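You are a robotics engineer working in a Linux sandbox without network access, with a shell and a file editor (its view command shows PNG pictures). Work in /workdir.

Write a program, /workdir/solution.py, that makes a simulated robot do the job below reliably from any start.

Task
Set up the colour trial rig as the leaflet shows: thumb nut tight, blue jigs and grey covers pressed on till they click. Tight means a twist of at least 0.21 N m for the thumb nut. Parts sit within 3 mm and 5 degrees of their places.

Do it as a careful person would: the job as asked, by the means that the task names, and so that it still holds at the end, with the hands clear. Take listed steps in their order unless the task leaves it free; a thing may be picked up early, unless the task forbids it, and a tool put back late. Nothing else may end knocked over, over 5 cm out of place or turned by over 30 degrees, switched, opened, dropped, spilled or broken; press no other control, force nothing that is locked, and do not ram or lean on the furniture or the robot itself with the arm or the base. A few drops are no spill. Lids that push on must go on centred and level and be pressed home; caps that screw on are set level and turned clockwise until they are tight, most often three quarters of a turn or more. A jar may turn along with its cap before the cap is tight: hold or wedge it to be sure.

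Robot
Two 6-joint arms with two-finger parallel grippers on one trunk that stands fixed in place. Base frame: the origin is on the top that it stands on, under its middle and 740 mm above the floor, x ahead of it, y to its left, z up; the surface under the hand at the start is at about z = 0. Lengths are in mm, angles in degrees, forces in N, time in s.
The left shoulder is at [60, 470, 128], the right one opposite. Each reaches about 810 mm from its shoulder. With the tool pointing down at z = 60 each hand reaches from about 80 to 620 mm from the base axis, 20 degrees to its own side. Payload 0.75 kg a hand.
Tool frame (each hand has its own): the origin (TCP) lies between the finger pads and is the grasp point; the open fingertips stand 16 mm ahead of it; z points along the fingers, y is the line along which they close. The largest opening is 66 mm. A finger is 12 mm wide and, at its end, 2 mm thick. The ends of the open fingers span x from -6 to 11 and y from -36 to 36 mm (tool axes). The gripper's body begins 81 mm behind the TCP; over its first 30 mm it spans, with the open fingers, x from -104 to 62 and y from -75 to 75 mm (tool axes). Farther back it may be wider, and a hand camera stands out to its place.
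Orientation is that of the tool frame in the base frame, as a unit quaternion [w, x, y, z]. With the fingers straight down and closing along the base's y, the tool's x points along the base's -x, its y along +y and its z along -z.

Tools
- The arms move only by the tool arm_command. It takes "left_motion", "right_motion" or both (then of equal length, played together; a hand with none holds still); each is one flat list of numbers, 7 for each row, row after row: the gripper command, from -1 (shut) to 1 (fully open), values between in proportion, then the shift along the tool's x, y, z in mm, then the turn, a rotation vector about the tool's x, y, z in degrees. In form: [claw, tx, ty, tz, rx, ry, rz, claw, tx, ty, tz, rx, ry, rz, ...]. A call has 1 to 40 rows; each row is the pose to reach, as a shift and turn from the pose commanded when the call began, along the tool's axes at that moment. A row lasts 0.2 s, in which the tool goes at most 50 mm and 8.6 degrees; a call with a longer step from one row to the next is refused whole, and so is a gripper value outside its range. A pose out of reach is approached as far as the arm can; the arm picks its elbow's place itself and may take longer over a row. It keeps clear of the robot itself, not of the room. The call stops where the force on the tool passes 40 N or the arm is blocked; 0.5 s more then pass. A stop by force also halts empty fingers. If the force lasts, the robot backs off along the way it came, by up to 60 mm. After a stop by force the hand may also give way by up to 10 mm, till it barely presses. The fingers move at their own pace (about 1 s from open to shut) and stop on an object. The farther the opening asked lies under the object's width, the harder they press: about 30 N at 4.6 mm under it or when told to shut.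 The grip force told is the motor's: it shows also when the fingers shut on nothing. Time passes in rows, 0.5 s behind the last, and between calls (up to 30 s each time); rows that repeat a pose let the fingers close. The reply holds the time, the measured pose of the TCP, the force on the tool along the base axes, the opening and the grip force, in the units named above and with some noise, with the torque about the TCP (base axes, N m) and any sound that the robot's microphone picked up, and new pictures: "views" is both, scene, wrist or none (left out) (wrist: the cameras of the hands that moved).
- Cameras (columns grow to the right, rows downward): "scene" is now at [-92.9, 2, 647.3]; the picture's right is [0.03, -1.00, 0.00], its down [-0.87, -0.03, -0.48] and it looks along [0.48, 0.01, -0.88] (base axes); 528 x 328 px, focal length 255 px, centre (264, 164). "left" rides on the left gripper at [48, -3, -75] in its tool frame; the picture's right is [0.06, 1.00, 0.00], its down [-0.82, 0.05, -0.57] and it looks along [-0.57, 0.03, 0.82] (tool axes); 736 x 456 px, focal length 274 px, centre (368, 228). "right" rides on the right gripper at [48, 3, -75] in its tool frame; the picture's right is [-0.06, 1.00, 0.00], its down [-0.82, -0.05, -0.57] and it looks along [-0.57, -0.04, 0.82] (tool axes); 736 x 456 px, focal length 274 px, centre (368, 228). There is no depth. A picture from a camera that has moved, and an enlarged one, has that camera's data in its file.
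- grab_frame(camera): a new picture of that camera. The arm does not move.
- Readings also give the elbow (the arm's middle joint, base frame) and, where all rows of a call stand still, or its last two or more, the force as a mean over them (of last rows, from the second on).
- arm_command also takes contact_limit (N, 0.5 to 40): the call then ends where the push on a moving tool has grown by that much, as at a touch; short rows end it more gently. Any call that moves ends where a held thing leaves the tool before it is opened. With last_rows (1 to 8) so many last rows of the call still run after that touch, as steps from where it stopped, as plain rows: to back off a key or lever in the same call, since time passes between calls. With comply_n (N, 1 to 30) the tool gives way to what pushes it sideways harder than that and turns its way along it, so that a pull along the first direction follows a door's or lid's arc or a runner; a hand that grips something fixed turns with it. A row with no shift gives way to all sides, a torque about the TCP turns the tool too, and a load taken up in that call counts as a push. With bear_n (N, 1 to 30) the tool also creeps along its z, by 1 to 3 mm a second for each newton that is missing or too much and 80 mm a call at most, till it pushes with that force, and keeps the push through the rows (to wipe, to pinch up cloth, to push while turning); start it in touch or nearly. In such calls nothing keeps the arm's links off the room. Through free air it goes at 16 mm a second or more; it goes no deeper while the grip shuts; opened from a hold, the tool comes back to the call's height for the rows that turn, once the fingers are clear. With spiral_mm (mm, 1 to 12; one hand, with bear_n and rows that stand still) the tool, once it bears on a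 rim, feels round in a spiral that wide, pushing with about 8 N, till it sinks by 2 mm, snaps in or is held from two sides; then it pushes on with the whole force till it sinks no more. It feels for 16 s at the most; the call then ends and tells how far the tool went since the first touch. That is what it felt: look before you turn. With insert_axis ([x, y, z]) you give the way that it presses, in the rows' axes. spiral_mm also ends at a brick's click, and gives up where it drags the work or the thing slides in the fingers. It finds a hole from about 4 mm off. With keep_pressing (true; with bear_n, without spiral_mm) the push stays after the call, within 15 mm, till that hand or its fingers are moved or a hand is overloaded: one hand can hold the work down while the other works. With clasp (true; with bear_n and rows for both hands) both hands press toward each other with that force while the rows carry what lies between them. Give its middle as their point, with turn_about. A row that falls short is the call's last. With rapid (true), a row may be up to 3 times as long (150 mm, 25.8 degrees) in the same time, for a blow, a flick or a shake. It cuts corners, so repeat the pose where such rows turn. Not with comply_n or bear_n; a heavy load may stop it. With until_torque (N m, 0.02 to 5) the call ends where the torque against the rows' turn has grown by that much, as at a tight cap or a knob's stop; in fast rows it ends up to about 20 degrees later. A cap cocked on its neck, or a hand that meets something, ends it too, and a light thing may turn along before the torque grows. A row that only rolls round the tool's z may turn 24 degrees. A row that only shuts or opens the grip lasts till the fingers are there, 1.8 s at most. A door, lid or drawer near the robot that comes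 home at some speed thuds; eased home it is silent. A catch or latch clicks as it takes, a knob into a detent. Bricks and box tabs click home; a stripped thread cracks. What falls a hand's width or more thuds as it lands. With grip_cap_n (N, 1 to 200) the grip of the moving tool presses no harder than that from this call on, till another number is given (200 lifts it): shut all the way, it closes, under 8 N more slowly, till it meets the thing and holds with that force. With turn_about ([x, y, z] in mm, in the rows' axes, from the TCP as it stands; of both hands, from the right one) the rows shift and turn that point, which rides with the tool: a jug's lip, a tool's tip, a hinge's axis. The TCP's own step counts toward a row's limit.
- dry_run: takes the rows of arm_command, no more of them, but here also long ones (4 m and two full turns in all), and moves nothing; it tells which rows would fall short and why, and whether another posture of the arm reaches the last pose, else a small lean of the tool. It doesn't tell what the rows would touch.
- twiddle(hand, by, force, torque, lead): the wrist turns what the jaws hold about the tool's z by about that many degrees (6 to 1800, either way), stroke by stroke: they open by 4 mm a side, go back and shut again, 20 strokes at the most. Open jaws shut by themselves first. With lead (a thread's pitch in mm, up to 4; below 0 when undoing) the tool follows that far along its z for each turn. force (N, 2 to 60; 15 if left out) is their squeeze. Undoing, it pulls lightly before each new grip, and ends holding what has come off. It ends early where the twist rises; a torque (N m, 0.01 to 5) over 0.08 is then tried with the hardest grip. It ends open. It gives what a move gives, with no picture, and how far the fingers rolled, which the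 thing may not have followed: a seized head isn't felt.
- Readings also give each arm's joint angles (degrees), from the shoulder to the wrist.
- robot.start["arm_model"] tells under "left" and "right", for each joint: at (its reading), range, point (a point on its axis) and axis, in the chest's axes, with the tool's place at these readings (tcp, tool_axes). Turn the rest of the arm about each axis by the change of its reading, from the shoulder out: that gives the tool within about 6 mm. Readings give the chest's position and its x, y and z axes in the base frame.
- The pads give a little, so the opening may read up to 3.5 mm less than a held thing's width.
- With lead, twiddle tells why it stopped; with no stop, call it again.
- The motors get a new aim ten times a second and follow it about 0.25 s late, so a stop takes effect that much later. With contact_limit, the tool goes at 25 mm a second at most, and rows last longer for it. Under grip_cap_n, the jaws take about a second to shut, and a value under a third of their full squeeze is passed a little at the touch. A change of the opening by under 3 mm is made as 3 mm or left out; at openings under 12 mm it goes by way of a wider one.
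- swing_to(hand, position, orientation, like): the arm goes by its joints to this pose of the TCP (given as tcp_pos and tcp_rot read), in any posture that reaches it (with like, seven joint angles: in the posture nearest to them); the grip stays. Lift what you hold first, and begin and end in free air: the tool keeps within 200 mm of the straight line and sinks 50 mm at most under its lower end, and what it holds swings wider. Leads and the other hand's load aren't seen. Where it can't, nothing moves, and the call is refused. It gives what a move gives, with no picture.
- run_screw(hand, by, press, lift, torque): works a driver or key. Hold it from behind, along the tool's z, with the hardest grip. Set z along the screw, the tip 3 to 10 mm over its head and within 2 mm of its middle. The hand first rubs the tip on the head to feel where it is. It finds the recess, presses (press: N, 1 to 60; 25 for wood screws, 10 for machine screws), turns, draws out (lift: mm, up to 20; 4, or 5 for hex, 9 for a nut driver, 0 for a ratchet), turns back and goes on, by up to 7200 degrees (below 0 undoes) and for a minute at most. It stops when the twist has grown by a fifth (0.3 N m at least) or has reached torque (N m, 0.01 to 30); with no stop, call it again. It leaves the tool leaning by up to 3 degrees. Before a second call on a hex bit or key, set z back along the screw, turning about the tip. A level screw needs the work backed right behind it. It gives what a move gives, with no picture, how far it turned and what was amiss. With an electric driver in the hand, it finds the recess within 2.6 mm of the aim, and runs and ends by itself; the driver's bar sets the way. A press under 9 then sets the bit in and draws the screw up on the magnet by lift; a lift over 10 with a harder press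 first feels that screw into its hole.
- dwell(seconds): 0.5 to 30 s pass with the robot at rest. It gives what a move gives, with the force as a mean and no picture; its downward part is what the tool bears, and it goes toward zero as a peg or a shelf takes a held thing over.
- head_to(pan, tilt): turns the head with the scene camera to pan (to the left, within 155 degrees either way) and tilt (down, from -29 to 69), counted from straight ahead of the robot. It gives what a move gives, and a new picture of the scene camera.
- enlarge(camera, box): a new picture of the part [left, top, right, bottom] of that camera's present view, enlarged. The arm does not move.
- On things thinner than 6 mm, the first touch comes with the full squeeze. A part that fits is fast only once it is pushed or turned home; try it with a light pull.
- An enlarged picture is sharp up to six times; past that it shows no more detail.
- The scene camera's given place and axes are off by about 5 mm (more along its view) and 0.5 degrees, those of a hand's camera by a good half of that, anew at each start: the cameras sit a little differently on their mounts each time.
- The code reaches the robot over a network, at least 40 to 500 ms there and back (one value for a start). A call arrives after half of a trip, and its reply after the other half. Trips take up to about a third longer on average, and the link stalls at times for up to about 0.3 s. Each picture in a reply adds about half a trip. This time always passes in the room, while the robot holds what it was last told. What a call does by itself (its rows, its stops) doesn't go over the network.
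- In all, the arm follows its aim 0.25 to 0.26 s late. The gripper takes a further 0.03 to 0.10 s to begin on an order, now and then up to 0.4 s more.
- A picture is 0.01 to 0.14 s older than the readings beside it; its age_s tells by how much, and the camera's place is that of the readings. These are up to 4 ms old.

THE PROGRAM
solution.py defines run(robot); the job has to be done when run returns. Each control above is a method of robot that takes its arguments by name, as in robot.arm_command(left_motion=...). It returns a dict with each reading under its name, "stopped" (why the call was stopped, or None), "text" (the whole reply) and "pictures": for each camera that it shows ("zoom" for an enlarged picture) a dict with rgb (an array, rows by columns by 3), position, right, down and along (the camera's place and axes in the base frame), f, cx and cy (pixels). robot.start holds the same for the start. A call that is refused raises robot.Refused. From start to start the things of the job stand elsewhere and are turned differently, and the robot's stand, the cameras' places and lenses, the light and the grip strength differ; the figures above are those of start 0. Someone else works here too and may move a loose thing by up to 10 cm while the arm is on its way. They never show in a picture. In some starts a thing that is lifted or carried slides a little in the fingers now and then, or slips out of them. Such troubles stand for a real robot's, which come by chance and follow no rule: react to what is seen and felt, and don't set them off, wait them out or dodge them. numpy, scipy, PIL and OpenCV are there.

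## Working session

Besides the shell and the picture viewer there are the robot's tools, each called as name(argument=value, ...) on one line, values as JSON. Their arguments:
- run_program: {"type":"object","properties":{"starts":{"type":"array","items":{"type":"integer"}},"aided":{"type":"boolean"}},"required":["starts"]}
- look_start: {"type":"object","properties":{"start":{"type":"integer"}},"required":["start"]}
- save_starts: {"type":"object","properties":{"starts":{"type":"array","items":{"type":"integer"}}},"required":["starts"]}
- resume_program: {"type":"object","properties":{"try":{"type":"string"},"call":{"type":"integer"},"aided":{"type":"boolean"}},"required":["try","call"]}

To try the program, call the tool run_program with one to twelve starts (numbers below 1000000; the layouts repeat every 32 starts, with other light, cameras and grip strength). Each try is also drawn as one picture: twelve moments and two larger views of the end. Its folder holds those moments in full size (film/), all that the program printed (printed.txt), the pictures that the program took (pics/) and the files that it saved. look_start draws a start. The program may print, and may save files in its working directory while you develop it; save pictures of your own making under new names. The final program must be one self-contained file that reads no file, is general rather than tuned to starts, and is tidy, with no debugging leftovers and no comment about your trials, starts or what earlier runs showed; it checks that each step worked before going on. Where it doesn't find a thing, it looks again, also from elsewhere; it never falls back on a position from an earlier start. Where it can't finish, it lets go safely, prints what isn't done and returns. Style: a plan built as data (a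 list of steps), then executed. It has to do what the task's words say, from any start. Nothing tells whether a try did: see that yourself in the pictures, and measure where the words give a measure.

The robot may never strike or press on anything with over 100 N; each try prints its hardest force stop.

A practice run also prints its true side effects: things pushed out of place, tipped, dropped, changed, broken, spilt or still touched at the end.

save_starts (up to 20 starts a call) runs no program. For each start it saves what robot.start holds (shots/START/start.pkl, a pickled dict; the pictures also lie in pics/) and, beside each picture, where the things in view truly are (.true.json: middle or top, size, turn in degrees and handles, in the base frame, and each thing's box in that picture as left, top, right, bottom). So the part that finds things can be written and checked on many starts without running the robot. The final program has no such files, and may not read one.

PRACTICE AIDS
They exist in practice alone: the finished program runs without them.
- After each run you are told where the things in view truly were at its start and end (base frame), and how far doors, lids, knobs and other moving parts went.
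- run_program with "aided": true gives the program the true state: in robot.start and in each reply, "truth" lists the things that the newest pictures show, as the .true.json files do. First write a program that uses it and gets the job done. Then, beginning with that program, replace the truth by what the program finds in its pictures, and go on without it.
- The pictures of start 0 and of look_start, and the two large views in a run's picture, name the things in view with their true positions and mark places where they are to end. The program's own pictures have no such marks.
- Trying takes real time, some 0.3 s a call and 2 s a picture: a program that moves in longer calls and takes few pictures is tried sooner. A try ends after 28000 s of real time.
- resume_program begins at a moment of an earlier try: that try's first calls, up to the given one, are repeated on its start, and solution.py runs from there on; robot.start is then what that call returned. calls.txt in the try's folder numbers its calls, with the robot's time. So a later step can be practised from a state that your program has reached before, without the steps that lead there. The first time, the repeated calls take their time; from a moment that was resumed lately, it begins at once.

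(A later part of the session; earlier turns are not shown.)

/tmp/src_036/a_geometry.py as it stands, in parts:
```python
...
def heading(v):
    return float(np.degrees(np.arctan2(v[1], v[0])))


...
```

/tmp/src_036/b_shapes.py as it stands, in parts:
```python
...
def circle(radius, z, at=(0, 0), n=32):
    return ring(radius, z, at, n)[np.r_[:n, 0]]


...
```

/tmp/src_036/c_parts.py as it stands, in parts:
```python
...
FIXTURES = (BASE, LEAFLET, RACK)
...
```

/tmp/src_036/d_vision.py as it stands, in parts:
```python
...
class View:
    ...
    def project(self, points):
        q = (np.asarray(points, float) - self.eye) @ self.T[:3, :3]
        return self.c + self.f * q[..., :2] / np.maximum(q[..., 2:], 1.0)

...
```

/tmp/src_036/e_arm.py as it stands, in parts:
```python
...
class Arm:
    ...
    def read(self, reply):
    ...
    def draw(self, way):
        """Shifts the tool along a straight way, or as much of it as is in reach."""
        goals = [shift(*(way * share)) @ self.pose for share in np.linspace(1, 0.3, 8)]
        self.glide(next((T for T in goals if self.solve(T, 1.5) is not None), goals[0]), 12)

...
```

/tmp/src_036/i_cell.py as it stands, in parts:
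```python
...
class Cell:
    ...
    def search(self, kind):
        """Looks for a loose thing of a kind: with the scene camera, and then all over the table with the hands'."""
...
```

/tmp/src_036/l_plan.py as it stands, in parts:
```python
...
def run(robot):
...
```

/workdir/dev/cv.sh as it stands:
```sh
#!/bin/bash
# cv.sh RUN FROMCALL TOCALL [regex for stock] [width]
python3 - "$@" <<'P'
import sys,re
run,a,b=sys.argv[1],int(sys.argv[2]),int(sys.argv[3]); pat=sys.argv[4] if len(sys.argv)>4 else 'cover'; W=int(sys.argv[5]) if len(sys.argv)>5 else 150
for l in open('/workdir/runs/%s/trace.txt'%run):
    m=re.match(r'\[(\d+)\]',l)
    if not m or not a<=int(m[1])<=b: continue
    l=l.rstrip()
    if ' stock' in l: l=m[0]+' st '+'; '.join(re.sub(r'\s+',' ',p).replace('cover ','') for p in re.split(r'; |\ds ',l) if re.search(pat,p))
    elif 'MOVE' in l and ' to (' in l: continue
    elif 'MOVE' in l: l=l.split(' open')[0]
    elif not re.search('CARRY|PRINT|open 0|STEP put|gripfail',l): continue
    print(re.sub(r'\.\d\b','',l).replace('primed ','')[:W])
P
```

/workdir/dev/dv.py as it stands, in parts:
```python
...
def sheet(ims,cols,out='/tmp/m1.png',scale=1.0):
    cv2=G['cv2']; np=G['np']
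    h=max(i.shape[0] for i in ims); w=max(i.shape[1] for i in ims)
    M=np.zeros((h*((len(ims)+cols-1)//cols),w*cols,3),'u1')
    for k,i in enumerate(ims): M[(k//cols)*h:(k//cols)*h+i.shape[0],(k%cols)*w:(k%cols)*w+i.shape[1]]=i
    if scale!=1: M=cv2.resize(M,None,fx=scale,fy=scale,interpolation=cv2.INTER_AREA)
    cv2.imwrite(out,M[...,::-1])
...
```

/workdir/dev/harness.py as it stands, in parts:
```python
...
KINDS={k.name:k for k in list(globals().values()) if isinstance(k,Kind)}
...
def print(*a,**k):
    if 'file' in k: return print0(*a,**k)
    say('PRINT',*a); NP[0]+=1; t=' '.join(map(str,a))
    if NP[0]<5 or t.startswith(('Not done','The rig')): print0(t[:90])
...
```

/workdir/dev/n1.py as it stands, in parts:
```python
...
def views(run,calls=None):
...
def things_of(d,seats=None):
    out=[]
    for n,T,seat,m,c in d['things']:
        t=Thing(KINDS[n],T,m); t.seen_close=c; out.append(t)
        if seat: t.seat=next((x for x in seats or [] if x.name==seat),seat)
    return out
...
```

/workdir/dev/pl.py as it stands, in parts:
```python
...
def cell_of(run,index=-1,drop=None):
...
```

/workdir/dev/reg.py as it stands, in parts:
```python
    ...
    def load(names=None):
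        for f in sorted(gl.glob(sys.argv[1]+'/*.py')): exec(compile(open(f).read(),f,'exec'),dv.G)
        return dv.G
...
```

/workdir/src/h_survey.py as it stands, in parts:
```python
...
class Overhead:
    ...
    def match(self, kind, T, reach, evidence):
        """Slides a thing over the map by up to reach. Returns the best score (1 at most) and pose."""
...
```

View /tmp/m1.png

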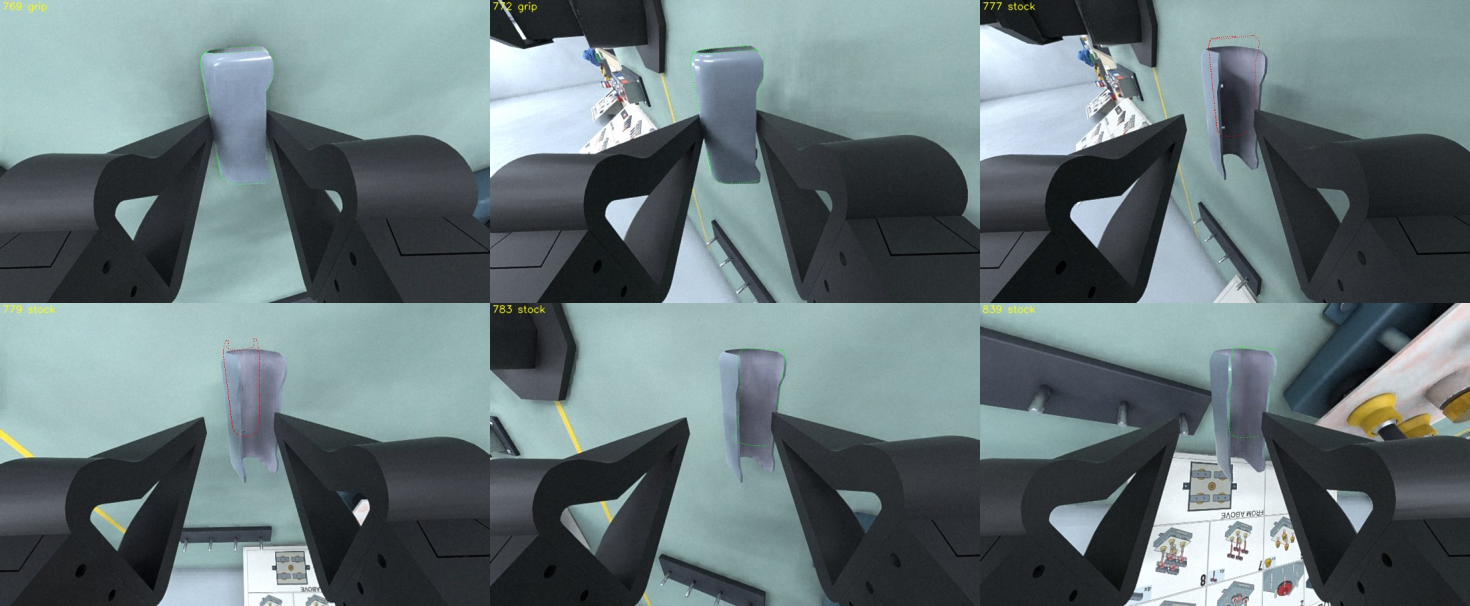

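```bash
cd /workdir; cat > dev/cg.py <<'E'
"""outcomes of cover moves to the table"""
import sys,re,glob,collections
S=collections.defaultdict(list)
for pat in sys.argv[1:]:
  for f in sorted(glob.glob('/workdir/runs/%s/trace.txt'%pat)):
    L=open(f).read().split('\n'); run=f.split('/')[-2]
    for i,l in enumerate(L):
        m=re.match(r'\[(\d+)\] CARRY primed cover (\w+) grasp (\d+) .*?tilt ([\d.]+).* to \((\S+) (\S+) .*tilt ([\d.]+)',l)
        if not m: continue
        w=None; out='replan'; rel=False
        for k in L[i+1:i+60]:
            if 'CARRY' in k or 'MOVE' in k or 'STEP' in k: break
            x=re.search(r'open 0.0 -> ([\d.]+)',k)
            if x and w is None: w=float(x[1])
            if 'TROUBLE' in k: out='MISS' if 'missed' in k else 'SLIP' if 'left the tool' in k else 'INJ' if 'inject' in k else 'TRB:'+k[14:50]; break
            if w and re.search(r'open [1-9]',k): rel=True
            if rel and 'stock' in k:
                c=[(abs(float(a)-float(m[5]))+abs(float(b)-float(m[6])),float(me),int(t)) for me,a,b,t in re.findall(r'cover (\d\.\d\d) \[ *(\S+) +(\S+) +\S+\] t(\d+)',k)]
                c=min(c,default=(99,0,0)); out='LOST' if c[0]>60 or c[1]==0 else 'ok' if c[2]<8 else 't%d'%c[2]; break
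        if out!='replan': S[run[:3],int(m[3]),round(float(m[4])/10)*10,round(float(m[7]))].append((out,w,run[9:]+':'+m[1]))
for k in sorted(S):
    v=S[k]; print(k,'n=%d'%len(v),'w %.1f'%(sum(x[1] or 0 for x in v)/len(v)),*['%s(%s w%s)'%(o,r,w) for o,w,r in v if o not in('ok','INJ')])
E
python3 dev/cg.py '028_*' '030_*' '036_*' | cut -c1-250
```

```text
('028', 0, 0, 0) n=1 w 23.6
('028', 8, 90, 22) n=8 w 33.9
('028', 9, 90, 22) n=11 w 33.9 SLIP(0:625 w34.0) LOST(2:1040 w33.9) LOST(2:1132 w33.9)
('028', 40, 90, 90) n=2 w 27.5 t90(2:661 w27.6) t90(7:800 w27.4)
('028', 42, 90, 90) n=1 w 28.9 t90(7:53 w28.9)
('028', 45, 90, 90) n=21 w 27.1 MISS(2:735 w17.5) t90(2:758 w27.6) t90(2:773 w27.6) t90(2:788 w27.6) t90(2:804 w27.6) t90(2:819 w27.6) t90(2:836 w27.6) t90(2:851 w27.3) t90(2:866 w27.3) t90(2:883 w27.3) t90(2:898 w27.6) t90(2:913 w27.6) t90(2:928 w28
('030', 0, 0, 0) n=1 w 23.6
('030', 8, 90, 22) n=20 w 17.0 TRB:no primed cover could be taken up @ (12:880 wNone) TRB:no primed cover could be taken up @ (12:920 wNone) TRB:no primed cover could be taken up @ (12:960 wNone) TRB: no primed cover could be taken up @(12:1000 wNone
('030', 9, 90, 22) n=21 w 27.1 TRB:the right arm stopped: out of reach (12:580 wNone) TRB:the right arm stopped: out of reach (12:600 wNone) TRB:the right arm stopped: out of reach (12:620 wNone) TRB:the right arm stopped: out of reach (12:640 wNone)
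('030', 11, 90, 90) n=1 w 33.0 t90(12:845 w33.0)
('030', 40, 90, 90) n=3 w 18.6 TRB:the right arm stopped: out of reach (13:995 wNone) t90(15:823 w27.6) t90(15:877 w28.2)
('030', 45, 90, 90) n=8 w 24.0 t90(12:660 w27.7) t90(12:720 w27.7) t90(13:705 w26.5) t90(13:722 w27.3) t90(13:911 w27.5) TRB:the right arm stopped: out of reach (13:975 wNone) t90(15:760 w27.7) t90(2:853 w27.3)
('030', 46, 90, 90) n=1 w 27.8 t90(13:1035 w27.8)
('030', 55, 90, 90) n=1 w 27.6 t90(12:783 w27.6)
('030', 62, 90, 90) n=1 w 27.4 t90(11:53 w27.4)
('030', 65, 90, 90) n=1 w 0.0 TRB: the right arm stopped: out of reach(13:1015 wNone)
('036', 8, 90, 22) n=29 w 28.1 MISS(33:596 w0.5) TRB: the right arm stopped: stopped in r(33:1016 wNone) TRB: no primed cover could be taken up @(33:1729 wNone) TRB:no primed cover could be taken up @ (34:859 wNone) LOST(40:710 w33.9) TRB:the right a
('036', 9, 90, 22) n=25 w 31.2 MISS(33:1423 w0.0) TRB: no primed cover could be taken up @(33:1548 wNone) LOST(40:760 w33.9)
('036', 10, 90, 27) n=28 w 29.1 LOST(33:669 w30.8) t112(33:847 w30.1) LOST(33:913 w31.0) LOST(33:945 w30.6) t112(33:975 w30.8) LOST(33:1073 w29.3) LOST(33:1105 w30.4) LOST(33:1135 w30.2) LOST(33:1218 w30.1) t116(33:1234 w30.2) LOST(33:1283 w28.4) LOS
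('036', 10, 100, 27) n=4 w 14.9 TRB: the right arm stopped: stopped in r(33:1754 wNone) LOST(40:740 w29.9) TRB:the right arm stopped: stopped in ro(42:691 wNone) LOST(42:708 w29.9)
('036', 10, 110, 90) n=1 w 28.8 t90(44:675 w28.8)
('036', 11, 90, 27) n=31 w 27.3 LOST(33:685 w30.4) t146(33:878 w28.6) LOST(33:896 w29.0) LOST(33:930 w29.2) LOST(33:960 w30.2) TRB:no primed cover could be taken up @ (33:993 wNone) t143(33:1040 w30.8) LOST(33:1057 w30.4) LOST(33:1088 w30.4) LOST(33:
('036', 11, 100, 27) n=1 w 29.6 LOST(40:1066 w29.6)
('036', 11, 110, 90) n=1 w 29.3 t177(33:717 w29.3)
('036', 14, 90, 27) n=1 w 24.1 MISS(43:53 w24.1)
('036', 18, 90, 27) n=2 w 16.0 t94(41:791 w32.0) TRB:the right arm stopped: out of reach (45:950 wNone)
('036', 19, 90, 27) n=1 w 32.5 t116(48:728 w32.5)
('036', 50, 90, 90) n=1 w 0.0 TRB: no primed cover could be taken up @(33:1623 wNone)
('036', 72, 90, 90) n=3 w 19.4 t90(43:715 w28.9) TRB:the right arm stopped: out of reach (45:990 wNone) t90(47:993 w29.4)
('036', 72, 110, 90) n=2 w 29.1 t90(33:782 w29.2) t90(47:723 w29.1)
('036', 72, 120, 90) n=1 w 0.0 TRB:the left arm stopped: stopped in row(48:747 wNone)
('036', 75, 90, 90) n=1 w 0.0 TRB:the right arm stopped: out of reach (45:970 wNone)
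('036', 76, 90, 90) n=1 w 30.2 t88(45:1011 w30.2)
('036', 76, 110, 90) n=2 w 29.5 t90(33:863 w29.5) t89(45:839 w29.5)
('036', 77, 90, 90) n=2 w 29.8 t90(42:762 w30.3) t90(44:802 w29.2)
('036', 78, 110, 90) n=1 w 33.6 t142(47:689 w33.6)
('036', 78, 120, 90) n=2 w 33.7 t90(33:1249 w33.7) t145(44:645 w33.6)
('036', 78, 140, 112) n=3 w 22.5 TRB:no primed cover could be taken up @ (34:797 wNone) t112(44:660 w33.6) t112(47:704 w33.9)
('036', 78, 150, 112) n=1 w 33.8 t112(33:765 w33.8)
('036', 79, 150, 112) n=1 w 0.0 TRB:no primed cover could be taken up @ (34:945 wNone)
('036', 81, 120, 90) n=1 w 33.7 t92(33:1165 w33.7)
('036', 93, 170, 157) n=2 w 11.8 t153(33:750 w23.6) TRB:no primed cover could be taken up @ (40:775 wNone)
('036', 93, 180, 157) n=2 w 23.4 t112(33:702 w23.4) t172(33:734 w23.4)
```

```bash
cd /workdir; dev/cv.sh 036_start40 700 780 | head -24; echo; dev/cv.sh 036_start42 660 712;  grep -E "^\[(69[0-4])\]" runs/036_start42/trace.txt | cut -c1-220; echo; dev/cv.sh 036_start48 720 770; grep -E "^\[(74[6-9]|750)\]" runs/036_start48/trace.txt | cut -c1-220
```

```text
[706] st 0.70 [ 286 -440 14] t112 NEW GONE cover
[706] st 0.71 [ 286 -440 14] t112 d0; 0.00 [ 262 -348 13] t90 d0
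[708] st 0.89 [ 266 -350 13] t91 d3; 0.80 [ 279 -439 13] t90 d7; 0.75 [ 177 -306 19] t97 d10
[708] CARRY cover right grasp 8 (175 -290 21 | tilt 97 yaw 6) to (147 -43 4 | tilt 22 yaw 30)
[710] st 0.88 [ 172 -309 13] t90 d9; 0.87 [ 265 -352 13] t91 d2
[710] CARRY cover right grasp 8 (266 -430 12 | tilt 90 yaw 57) to (147 -43 4 | tilt 22 yaw 30)
[712] st 0.85 [ 280 -438 13] t90 d1; 0.64 [ 267 -351 13] t91 d2
[716]   open 0 -> 33  34N moved [-0  0 -0]
[725] st 0.81 [ 182 -104 12] t90 NEW GONE cover
[725] st 0.82 [ 182 -105 12] t90 d0; 0.74 [ 139 -162 15] t96 d13
[725] CARRY cover right grasp 11 (282 -347 13 | tilt 91 yaw -77) to (277 -408 8 | tilt 27 yaw -90)
[727] st 0.89 [ 265 -351 12] t90 d2; 0.00 [ 172 -309 13] t90 d0
[731]   open 0 -> 30  33N moved [ 0 -0 -0]
[740] st 0.78 [ 211 -410 13] t97 NEW GONE cover
[740] st 0.78 [ 211 -410 13] t97 d0; 0.00 [ 172 -309 13] t90 d0
[740] CARRY cover right grasp 10 (195 -409 14 | tilt 97 yaw 88) to (276 -405 8 | tilt 27 yaw -60)
[742] st 0.86 [ 209 -410 13] t90 d1
[747]   open 0 -> 29  33N moved [0 0 1]
[756] st 0.73 [ 218 -435 13] t90 NEW GONE cover
[756] st 0.74 [ 218 -435 13] t90 d0; 0.00 [ 172 -309 13] t90 d0
[756] CARRY cover right grasp 9 (204 -441 12 | tilt 90 yaw 116) to (315 -288 4 | tilt 22 yaw -90)
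[758] st 0.69 [ 220 -434 17] t170 d4
[758] CARRY cover right grasp 85 (217 -435 32 | tilt 169 yaw 118) to (304 -279 25 | tilt 135 yaw 30)
[760] st 0.83 [ 216 -436 15] t93 d4

[662]   open 0 -> 23  33N moved [ 0.  -0 -0]
[667] STEP put_on far right cover cpu 130
[667] CARRY cover right grasp 8 (437 -523 12 | tilt 90 yaw 20) to (335 -366 4 | tilt 22 yaw -60)
[669] st 0.88 [ 443 -538 13] t90 d0
[673] PRINT Could not put on the far right cover: the right arm stopped: stopped in row 4 (right hand): the arm was blocked (hand on something outside
[689] st 0.95 [ 443 -538 13] t90 d0; 0.89 [213 -60 13] t90 d0
[689] STEP put_on far right cover cpu 150
[689] CARRY cover right grasp 9 (437 -523 12 | tilt 89 yaw 19) to (275 -269 4 | tilt 22 yaw -90)
[691] st 0.89 [ 444 -538 14] t96 d1
[691] CARRY cover right grasp 10 (438 -523 15 | tilt 95 yaw 19) to (277 -469 8 | tilt 27 yaw -90)
[692] PRINT Could not put on the far right cover: the right arm stopped: stopped in row 11 (right hand): the force on the tool passed its limit at 40 
[708] st 0.94 [ 444 -538 14] t96 d0; 0.89 [213 -60 13] t90 d0
[708] STEP put_on far right cover cpu 178
[708] CARRY cover right grasp 10 (438 -523 15 | tilt 95 yaw 19) to (277 -469 8 | tilt 27 yaw -90)
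[710] st 0.86 [ 443 -538 13] t90 d1
[690]    !! arm_command None {'hardest press of base, trunk or arm so far': '43 N'} 
[690]   r n=27 to [ 466.5 -608.8  144. ] err [-1.1 -0.5 23.7] 4.2deg F [-12.   7.  23.] Mz -0.36 w 39.4 
[691]  stock 2.3s cover 0.89 [ 444 -538   14] t96 d1.4
[691] MOVE 8.4s primed cover [ 444. -538.   14.] right to (277.1 -469.4 8.7 | tilt 27.0 yaw -90.0) cost 10.9 grasp 10 open 43.99981655821364 37.99981655821364 [-17.  18.  94.  11.  76. -41.] [  0.  24. 112.   0.  99.  90
[691] CARRY primed cover right grasp 10 (438.6 -523.6 15.4 | tilt 95.6 yaw 19.7) to (277.1 -469.4 8.7 | tilt 27.0 yaw -90.0)
[692]    !! arm_command stopped in row 11 (right hand): the force on the tool passed its limit at 40 N (the readings are from after the stop); the commanded pose is now the measured one {'hardest press of base, trunk or 
[692]   r n=31 to [ 451.7 -554.7   86.4] err [  8.9 -51.3  90.8] 135.3deg F [-6.  2. -3.] Mz -0.04 w 43.5 
[692] TROUBLE the right arm stopped: stopped in row 11 (right hand): the force on the tool passed its limit at 40 N (the readings are from after the stop); the commanded pose is now the measured one @ [('travel', 1617), 
[692] PRINT Could not put on the far right cover: the right arm stopped: stopped in row 11 (right hand): the force on the tool passed its limit at 40 N (the readings are from after the stop); the commanded pose is now th
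[693]    !! dwell None {'hardest press of base, trunk or arm so far': '43 N'} 
[694]    !! arm_command None {'hardest press of base, trunk or arm so far': '43 N'} 
[694]   r n=1 to [ 460.7 -606.   177.4] err [0.  0.1 0.1] 0.1deg F [-5.  2. -2.] Mz -0.04 w 43.5 

[726] STEP put_on near right cover cpu 187
[726] CARRY cover right grasp 10 (112 -52 13 | tilt 90 yaw 118) to (122 -179 8 | tilt 27 yaw 90)
[728] st 0.95 [128 -44 13] t90 d2
[728] CARRY cover left grasp 19 (114 -51 12 | tilt 89 yaw 118) to (122 120 8 | tilt 27 yaw 90)
[731] st 0.87 [129 -45 13] t90 d1
[738]   open 0 -> 32  32N moved [0 0 0]
[747] st 0.77 [150 122 15] t116 NEW GONE cover
[747] st 0.77 [150 122 15] t116 d0
[747] CARRY cover left grasp 72 (136 121 22 | tilt 116 yaw 94) to (145 120 12 | tilt 90 yaw -90)
[750] st 0.81 [153 121 14] t112 d3
[758] PRINT Could not put on the near right cover: the left arm stopped: stopped in row 1 (left hand): the force on the tool passed its limit at 49 N 
[746]   l n=7 to [ 77.9 143.1  68.5] err [ 0.2  0.2 -0.8] 0.3deg F [ 1.  0. -4.] Mz -0.21 w 39.5 
[747]  stock 3.1s cover 0.77 [150 122  15] t116 NEW GONE primed cover
[747]  stock 2.7s cover 0.77 [150 122  15] t116 d0.0
[747] MOVE 1.5s primed cover [150. 122.  15.] left to (145.7 120.4 12.6 | tilt 90.0 yaw -90.0) cost 6.5 grasp 72 open 36.83010872535323 42.83010872535323 [ 53.  16.  89.  23.  92. 145.] [ 80.  11. 114.  -2.  55.  -8.]
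[747] CARRY primed cover left grasp 72 (136.5 121.3 22.0 | tilt 116.4 yaw 94.0) to (145.7 120.4 12.6 | tilt 90.0 yaw -90.0)
[749]   l n=41 to [221.9 126.4 144.5] err [ 0.2 -0.2  1.4] 0.7deg F [ 1. -1.  3.] Mz -0.05 w 36.4 
[750]  stock 2.4s cover 0.81 [153 121  14] t112 d3.1
```

```bash
cd /workdir; grep -E "^\[(66[7-9]|67[0-5])\]" runs/036_start42/trace.txt | cut -c1-330; echo;  grep -E "^\[(75[0-9])\]" runs/036_start48/trace.txt | cut -c1-260; python3 - <<'E'
import sys; sys.path.insert(0,'/workdir/dev')
from n1 import *
d=[d for d in pickle.load(open('/workdir/runs/036_start42/log.pkl','rb')) if d['arm']=='scene']
for x in (d[0],d[-1]): print(x['call'],[(t.kind.name,t.T[:3,3].round(),round(heading(t.T[:3,0]),1)) for t in things_of(x) if t.kind in FIXTURES])
v=views('036_start42',[d[-1]['call']])[0]; im=v.rgb.copy()
for t in things_of(d[-1]):
    if t.kind in FIXTURES: draw(v,t.shape,t.T,im)
v0=views('036_start42',[d[0]['call']])[0]; im0=v0.rgb.copy()
for t in things_of(d[0]):
    if t.kind in FIXTURES: draw(v0,t.shape,t.T,im0)
sheet([im0[100:900,700:1900],im[100:900,700:1900]],2,scale=0.6)
E
```

```text
[667]  drift [ 0.89  0.14  0.81  0.06 -0.13 -0.24]
[667]  sight near left cover 0.89 n=178  (296.4 -37.2 149.5 | tilt 1.0 yaw -89.6) moved [-0.5 -0.4 -2.9]
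[667] INSPECT near left cover h -3.8 yaw -89.3 [([296.0, -38.0, 168.0], -90.0, 0)]
[667] STEP put_on far right cover cpu 130
[667] MOVE 9.7s primed cover [ 443. -538.   13.] right to (335.1 -366.4 4.7 | tilt 22.0 yaw -60.0) cost 8.3 grasp 8 open 40.58320137979413 40.58320137979413 [-28.  32.  63.  21. 108. -45.] [ 23.  24. 101.  -4.  92.  85.]
[667] CARRY primed cover right grasp 8 (437.7 -523.3 12.7 | tilt 90.0 yaw 20.0) to (335.1 -366.4 4.7 | tilt 22.0 yaw -60.0)
[668]   r n=22 to [ 473.4 -614.1  156.9] err [-0.3  1.4  6.7] 1.0deg F [ 1.  1. -1.] Mz 0.02 w 39.4 
[669]  stock 2.6s cover 0.88 [ 443 -538   13] t90 d0.2
[670]    !! arm_command None {'the right wrist leant on something, up to 25 N': ''} 
[670]   r n=3 to [ 471.1 -608.7  146.6] err [ 3.7 -2.  11.2] 2.0deg F [ 8. -4. 12.] Mz 0.11 w 39.4 
[671]    !! arm_command None {'the right wrist leant on something, up to 31 N': '', 'hardest press of base, trunk or arm so far': '31 N'} 
[671]   r n=3 to [ 471.1 -608.7  146.6] err [ 3.6  0.7 11.1] 2.0deg F [ 6. -4. 14.] Mz -0.01 w 39.4 
[672]    !! arm_command None {'the right wrist leant on something, up to 36 N': '', 'hardest press of base, trunk or arm so far': '36 N'} 
[672]   r n=3 to [ 471.1 -608.7  146.6] err [ 2.6  1.3 11.4] 1.8deg F [ 6. -2. 14.] Mz -0.07 w 39.4 
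[673]    !! arm_command stopped in row 4 (right hand): the arm was blocked (hand on something outside); the commanded pose is now the measured one {'the right wrist leant on something, up to 43 N': '', 'hardest press of base, trunk or arm so far': '43 N', 'stopped in row 4 (right hand)': 'the arm was blocked (hand on something o
[673]   r n=3 to [ 471.1 -608.7  146.6] err [ 2.7  1.  11.8] 1.9deg F [-1.  1.  1.] Mz -0.02 w 39.4 
[673] TROUBLE the right arm stopped: stopped in row 4 (right hand): the arm was blocked (hand on something outside); the commanded pose is now the measured one @ [('settle', 812), ('glide', 788), ('follow', 773), ('send', 722)]
[673] PRINT Could not put on the far right cover: the right arm stopped: stopped in row 4 (right hand): the arm was blocked (hand on something outside); the commanded pose is now the measured one.
[674]    !! dwell None {'hardest press of base, trunk or arm so far': '43 N'} 
[675]    !! arm_command None {'hardest press of base, trunk or arm so far': '43 N'} 
[675]   r n=1 to [ 473.9 -607.8  158.3] err [ 0.  0. -0.] 0.0deg F [-1.  1. -0.] Mz -0.04 w 39.4 

[750]  stock 2.4s cover 0.81 [153 121  14] t112 d3.1
[751]   l n=4 to [203.1 126.  123.7] err [-0.2  0.4  1.1] 0.4deg F [ 5. -8.  0.] Mz -0.04 w 36.4 
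[752]   l n=10 to [165.  124.2  37.8] err [ 1.2  0.8 -0.3] 0.3deg F [ 1. -2.  3.] Mz -0.07 w 36.4 
[753]   l n=1 to [164.2 124.2  35.9] err [ 0.1 -0.1  0.3] 0.3deg F [ 1. -2.  3.] Mz -0.12 w 36.4 
[754]   l n=5 to [159.3 124.   25. ] err [ 2.5 -2.5  6.2] 0.9deg F [ 4.  0. 15.] Mz -0.12 w 37.1 
[755]   l n=3 to [159.3 124.   25. ] err [ 2.4 -2.8  6. ] 1.2deg F [ 3.  2. 22.] Mz -0.21 w 37.4 
[756]   l n=3 to [159.3 124.   25. ] err [ 2.  -3.2  6.1] 1.3deg F [ 4.  0. 27.] Mz -0.16 w 37.8 
[757]   l n=3 to [159.3 124.   25. ] err [ 1.7 -3.5  6.2] 1.4deg F [ 2.  4. 29.] Mz 0.08 w 37.8 
[758]    !! arm_command stopped in row 1 (left hand): the force on the tool passed its limit at 49 N (the readings are from after the stop); the commanded pose is now the measured one {'stopped in row 1 (left hand)': 'the force on the tool passed its limit at 
[758] TROUBLE the left arm stopped: stopped in row 1 (left hand): the force on the tool passed its limit at 49 N (the readings are from after the stop); the commanded pose is now the measured one @ [('carry_out', 1944), ('grip', 1881), ('set_opening', 815), ('
[758] PRINT Could not put on the near right cover: the left arm stopped: stopped in row 1 (left hand): the force on the tool passed its limit at 49 N (the readings are from after the stop); the commanded pose is now the measured one.
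15 [('base', array([336., -79.,  -0.]), 0.1), ('rack', array([ 470., -339.,    0.]), -0.1), ('leaflet', array([550., -88.,   3.]), 0.4)]
708 [('base', array([339., -79.,   0.]), 0.1), ('rack', array([ 474., -339.,    0.]), -0.0), ('leaflet', array([555., -88.,   0.]), 0.4)]
```

View /tmp/m1.png

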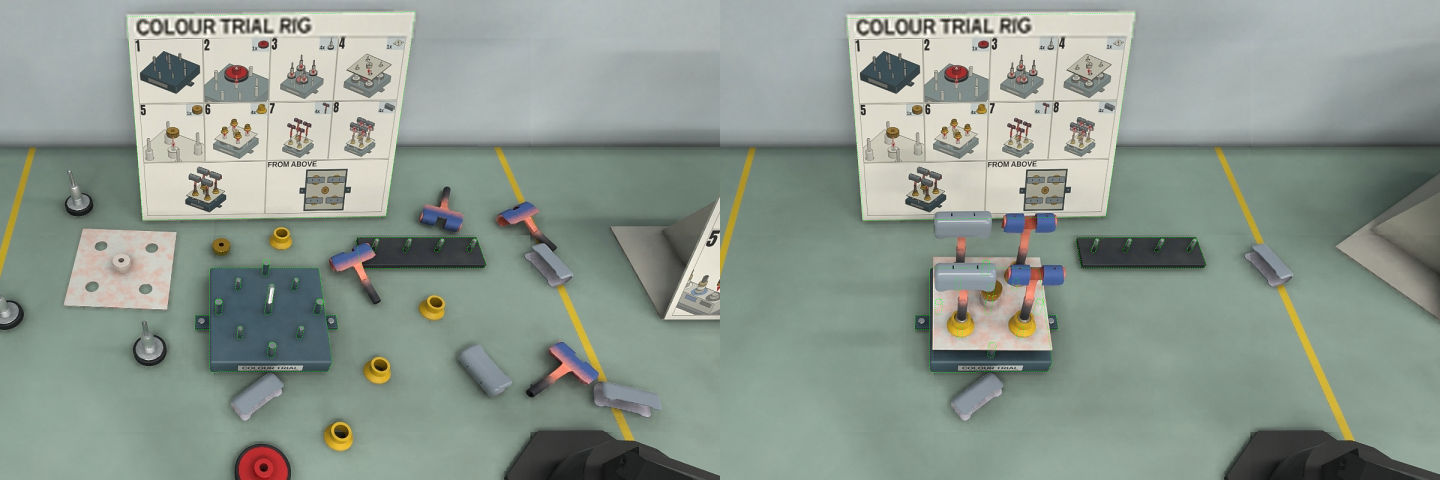

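```bash
cd /workdir; grep -h -A12 '"changer leaflet"' shots/*/pics/*scene.true.json shots/*/*.true.json 2>/dev/null | tr -d ' \n' | sed 's/"name"/\n/g' | cut -c1-150 | sort | uniq -c | head; python3 - <<'E'
import sys; sys.path.insert(0,'/workdir/dev')
from pl import *
names=collections.Counter()
for r in ('036_start42','036_start34','036_start46','036_start48'):
  for d in pickle.load(open('/workdir/runs/%s/log.pkl'%r,'rb')):
    for t in d.get('truth',[]):
        if t['name'] not in KINDS: names[r[-2:],t['name'],tuple(t['centre']),tuple(t['size']),t['yaw']]+=1
for k in sorted(names): print(k)
ims=[]
for r in ('036_start42','036_start34'):
    c=cell_of(r,0); im=c.v.rgb.copy()
    for p,(u,v) in zip(c.clutter,c.v.project(c.clutter)):
        if p[2]<5 and 0<u<im.shape[1] and 0<v<im.shape[0]: cv2.circle(im,(int(u),int(v)),2,(255,0,0),-1)
    ims.append(im[100:])
sheet(ims,2,scale=0.36)
E
```

```text
('34', 'jig stand', (473.0, -240.0, 18.0), (200.0, 60.0, 36.0), -90.0)
('34', 'side plate', (277.0, 505.0, 22.0), (51.0, 16.0, 3.0), -90.0)
('42', 'black bonnet', (113.0, -780.0, 30.0), (35.0, 35.0, 59.0), 90.0)
('42', 'jig stand', (473.0, -340.0, 18.0), (200.0, 60.0, 36.0), -90.0)
('42', 'paint strainer', (33.0, -740.0, 26.0), (18.0, 18.0, 52.0), 90.0)
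('42', 'plate rest', (323.0, 405.0, 13.0), (70.0, 125.0, 25.0), -90.0)
('42', 'side plate', (277.0, 405.0, 22.0), (51.0, 16.0, 3.0), -90.0)
('42', 'side plate', (323.0, 405.0, 22.0), (51.0, 16.0, 3.0), -90.0)
('42', 'white bonnet', (113.0, -715.0, 30.0), (35.0, 35.0, 59.0), 90.0)
('48', 'black bonnet', (63.0, -730.0, 30.0), (35.0, 35.0, 59.0), 90.0)
('48', 'plate rest', (273.0, 455.0, 13.0), (70.0, 125.0, 25.0), -90.0)
('48', 'side plate', (227.0, 455.0, 22.0), (51.0, 16.0, 3.0), -90.0)
('48', 'side plate', (273.0, 455.0, 22.0), (51.0, 16.0, 3.0), -90.0)
('48', 'white bonnet', (63.0, -665.0, 30.0), (35.0, 35.0, 59.0), 90.0)
```

View /tmp/m1.png

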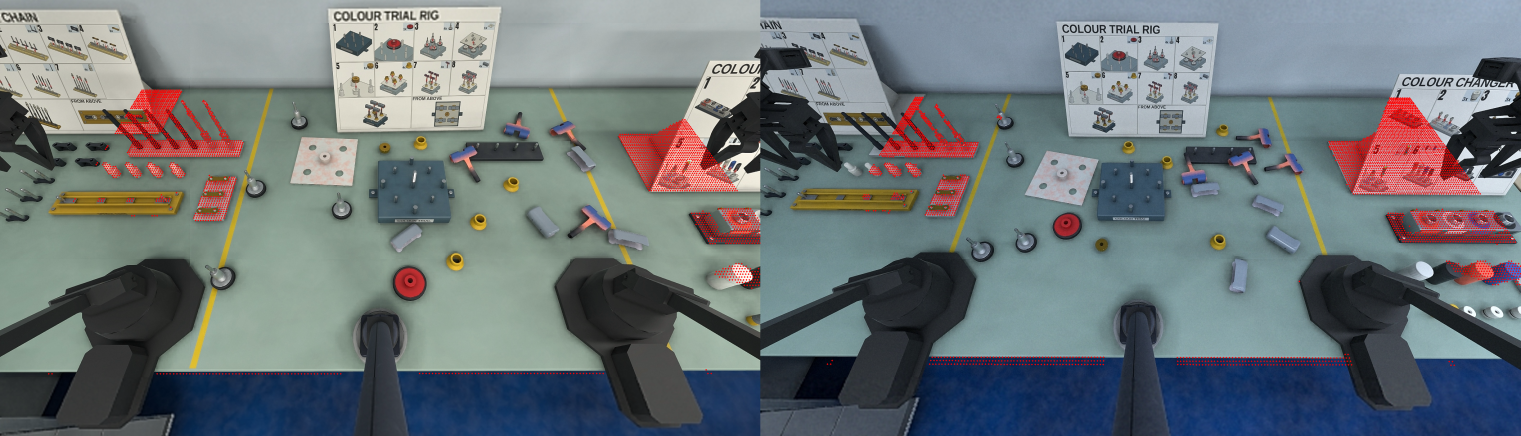

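```bash
cd /workdir; dev/cv.sh 036_start43 50 80; grep -E "^\[(5[3-9]|6[0-2]|7[6-9])\]" runs/036_start43/trace.txt | grep -v stock| cut -c1-160; dev/cv.sh 036_start43 800 951 | head -20; python3 - <<'E'
import re,glob,numpy as np
A=[];B=[]
for f in glob.glob('/workdir/runs/036*/trace.txt'):
    last=None;step=''
    for l in open(f):
        if 'STEP' in l: step=l.split()[2]
        m=re.match(r'\[(\d+)\]   (\w) n=(\d+) to \[(.*?)\] err \[(.*?)\] (\S+)deg F \[(.*?)\] Mz \S+ w (\S+) (.*)',l)
        if not m: continue
        to,e,F=(np.array(m[k].split(),float) for k in (4,5,7)); r=(np.linalg.norm(e),np.linalg.norm(F),f.split('/')[-2][9:]+':'+m[1],step,int(m[3]))
        if not m[9] and step not in('run_down','tighten'):
            if last is not None and np.abs(last-to).max()<0.11: B.append(r)
            elif int(m[3])>12: A.append(r)
        last=to
for L in (A,B):
    print(len(L),np.percentile([x[0] for x in L],[50,90,99,99.7]).round(1)); print(*['%.0fmm %.0fN %s %s;'%x[:4] for x in sorted(L)[::-1][:24]])
E
```

```text
[53] st 0.87 [ 399 -473 13] t90 NEW; 0.86 [479 56 13] t90 NEW; 0.84 [ 362 -325 13] t90 NEW; 0.82 [ 281 -264 13] t90 NEW
[53] CARRY cover right grasp 14 (475 71 12 | tilt 89 yaw 16) to (170 -161 8 | tilt 27 yaw 0)
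[55] st 0.83 [481 57 13] t90 d1
[61]   open 0 -> 24  33N moved [1.  0 4]
[61] PRINT Could not make room round the base: the cover was missed.
[78] st 0.86 [ 399 -473 12] t90 d0; 0.86 [ 362 -325 13] t90 d0; 0.82 [ 281 -264 13] t90 d0; spindle 0.82 [611 327 40] t0 d0 GONE cover
[78] STEP put_on drive wheel cpu 44
[78] CARRY trial jig left grasp 72 (241 26 21 | tilt 91 yaw 178) to (313 216 6 | tilt 87 yaw -60)
[80] st 
[53]   l n=25 to [200. 520. 300.] err [-0.6  1.  -2.8] 0.5deg F [3. 0. 2.] Mz 0.04 w 66.0 
[53] STEP make_room base cpu 34
[53] CARRY primed cover right grasp 14 (475.1 71.2 12.6 | tilt 89.9 yaw 16.1) to (170.0 -161.3 8.7 | tilt 27.0 yaw 0.0)
[54]   r n=31 to [462.6  32.5  80.2] err [ 0.2 -1.7  7.3] 0.3deg F [4. 6. 1.] Mz -0.01 w 39.0 
[56]   r n=3 to [466.8  37.2  69.2] err [ 1.1 -1.3 -4.1] 0.2deg F [-6. -7.  0.] Mz 0.02 w 39.0 
[57]   r n=3 to [466.8  37.2  69.2] err [-0.1  0.5 -0.6] 0.1deg F [ 4.  6. -3.] Mz 0.01 w 39.0 
[58]   r n=5 to [475.6  48.4  38.4] err [ 0.1 -1.2 -1.5] 0.4deg F [ -8. -10.   1.] Mz 0.02 w 39.0 
[59]   r n=5 to [479.3  53.   25.7] err [-0.8  1.3 -1.9] 0.4deg F [-7. -9. -0.] Mz -0.03 w 39.0 
[60]   r n=1 to [479.3  53.   25.7] err [-0.7 -0.8 -0. ] 0.3deg F [11. 15. -1.] Mz -0.01 w 39.0 
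[61]   open 0.0 -> 24.1  33N moved [1.  0.1 4.9]
[61] TROUBLE the primed cover was missed @ [('make_room', 2332), ('carry_out', 1944), ('grip', 1883)]
[61] PRINT Could not make room round the base: the primed cover was missed.
[78] STEP make_room base cpu 44
[78] STEP put_on drive wheel cpu 44
[78] MOVE 1.6s trial jig [243.  76.  19.] left to (313.3 216.5 6.3 | tilt 87.4 yaw -60.0) cost 9.9 grasp 72 open 46.7 46.7 [ 77.   7. 112. -20.  56. -94.] [ 57.
[78] CARRY trial jig left grasp 72 (241.4 26.3 21.0 | tilt 91.8 yaw 178.9) to (313.3 216.5 6.3 | tilt 87.4 yaw -60.0)
[79]   l n=32 to [202.3 113.1  79.8] err [-1.8 -0.9  0.5] 0.3deg F [-0. -1.  2.] Mz 0.07 w 46.9 
[813] st 0.63 [486 59 16] t0 d0
[813] STEP put_on near right cover cpu 293
[813] MOVE none
[815] st 0.90 [486 59 16] t0 d0
[815] MOVE none
[815] PRINT Could not put on the near right cover: no way to take a cover.
[831] st 0.63 [486 59 16] t0 d0
[831] STEP put_on near right cover cpu 306
[831] MOVE none
[833] st 0.90 [486 58 16] t0 d0
[833] MOVE none
[833] PRINT Could not put on the near right cover: no way to take a cover.
[849] st 0.63 [486 58 16] t0 d0
[849] STEP put_on near right cover cpu 322
[849] MOVE none
[851] st 0.76 [486 59 16] t0 d0
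[851] MOVE none
[851] PRINT Could not put on the near right cover: no way to take a cover.
[867] st 0.64 [ 254 -720 17] t110 NEW GONE cover
[867] STEP put_on near right cover cpu 340
1332 [  1.8   3.4   7.3 105.1]
426mm 1N 45:207 put_on; 304mm 10N 45:600 put_on; 218mm 2N 45:425 put_on; 162mm 14N 40:149 put_on; 105mm 7N 42:692 put_on; 80mm 2N 48:673 put_on; 72mm 1N 40:948 put_on; 24mm 27N 42:690 put_on; 10mm 9N 42:450 turn_round; 9mm 10N 41:330 put_on; 8mm 8N 33:20 calibrate; 8mm 7N 42:131 put_on; 8mm 4N 43:344 put_on; 7mm 7N 43:54 make_room; 7mm 2N 42:668 put_on; 7mm 5N 49:486 put_on; 7mm 6N 34:1051 put_on; 7mm 16N 41:602 turn_round; 7mm 3N 33:48 calibrate; 6mm 4N 40:965 put_on; 6mm 2N 33:444 turn_round; 6mm 5N 48:842 press_home; 6mm 7N 46:78 put_on; 6mm 3N 41:878 stand_clear;
788 [ 1.2  2.7  7.1 10.9]
12mm 2N 42:673 put_on; 12mm 15N 42:672 put_on; 12mm 16N 42:671 put_on; 10mm 4N 34:415 turn_round; 8mm 11N 34:439 turn_round; 7mm 7N 47:228 put_on; 7mm 29N 48:757 put_on; 7mm 27N 48:756 put_on; 7mm 22N 48:755 put_on; 7mm 9N 34:443 turn_round; 6mm 5N 45:249 put_on; 6mm 2N 34:409 turn_round; 6mm 2N 34:414 turn_round; 5mm 6N 47:229 put_on; 5mm 7N 33:198 put_on; 5mm 3N 34:291 put_on; 5mm 5N 41:417 press_home; 5mm 6N 48:348 put_on; 5mm 4N 46:242 put_on; 4mm 13N 48:392 turn_round; 4mm 6N 45:186 put_on; 4mm 7N 43:385 put_on; 4mm 6N 41:289 put_on; 4mm 12N 41:70 put_on;
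```

```bash
cd /workdir; wc -l src/*; ls dev; ls runs | tail -20; cat /tmp/ed.py
```

```text
    96 src/a_geometry.py
   108 src/b_shapes.py
   187 src/c_parts.py
   194 src/d_vision.py
   251 src/e_arm.py
    86 src/f_calibration.py
   301 src/g_planning.py
   308 src/h_survey.py
   255 src/i_cell.py
   206 src/j_skills.py
   287 src/k_assembly.py
    97 src/l_plan.py
  2376 total
build.py
cal1.py
cal2.py
cal3.py
cal4.py
cg.py
col.pkl
col.py
cr.py
cv.sh
d2.py
d3.py
det.py
dv.py
fake.py
fing.py
fing2.py
fl.sh
gridhand.py
harness.py
kf.py
layouts17.pkl
layouts2.pkl
layouts5.pkl
layouts9.pkl
lib0.py
m1.py
m2.py
m3.py
mont.py
n1.py
pl.py
plan.py
plan_all.py
press.py
reg.py
resume.py
shapefit.py
stiff.py
sv.py
t1.py
top.py
tr.sh
vs.py
x_drop.py
x_dry.py
x_flip.py
x_fric.py
x_nut.py
x_orbit.py
x_seats.py
x_short.py
x_survey.py
x_t1.py
x_t2.py
x_t3.py
x_t4.py
yaws.py
033_start11
033_start12
033_start14
033_start16
034_start12
034_start3
035_start12
035_start3
036_start33
036_start34
036_start40
036_start41
036_start42
036_start43
036_start44
036_start45
036_start46
036_start47
036_start48
036_start49
import sys
def sub(f,a,b,n=1):
    p='/workdir/src/'+f; s=open(p).read()
    assert s.count(a)>=1,(f,'MISSING',a[:60])
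    assert n==0 or s.count(a)==n,(f,'COUNT',s.count(a),a[:60])
    open(p,'w').write(s.replace(a,b))
```

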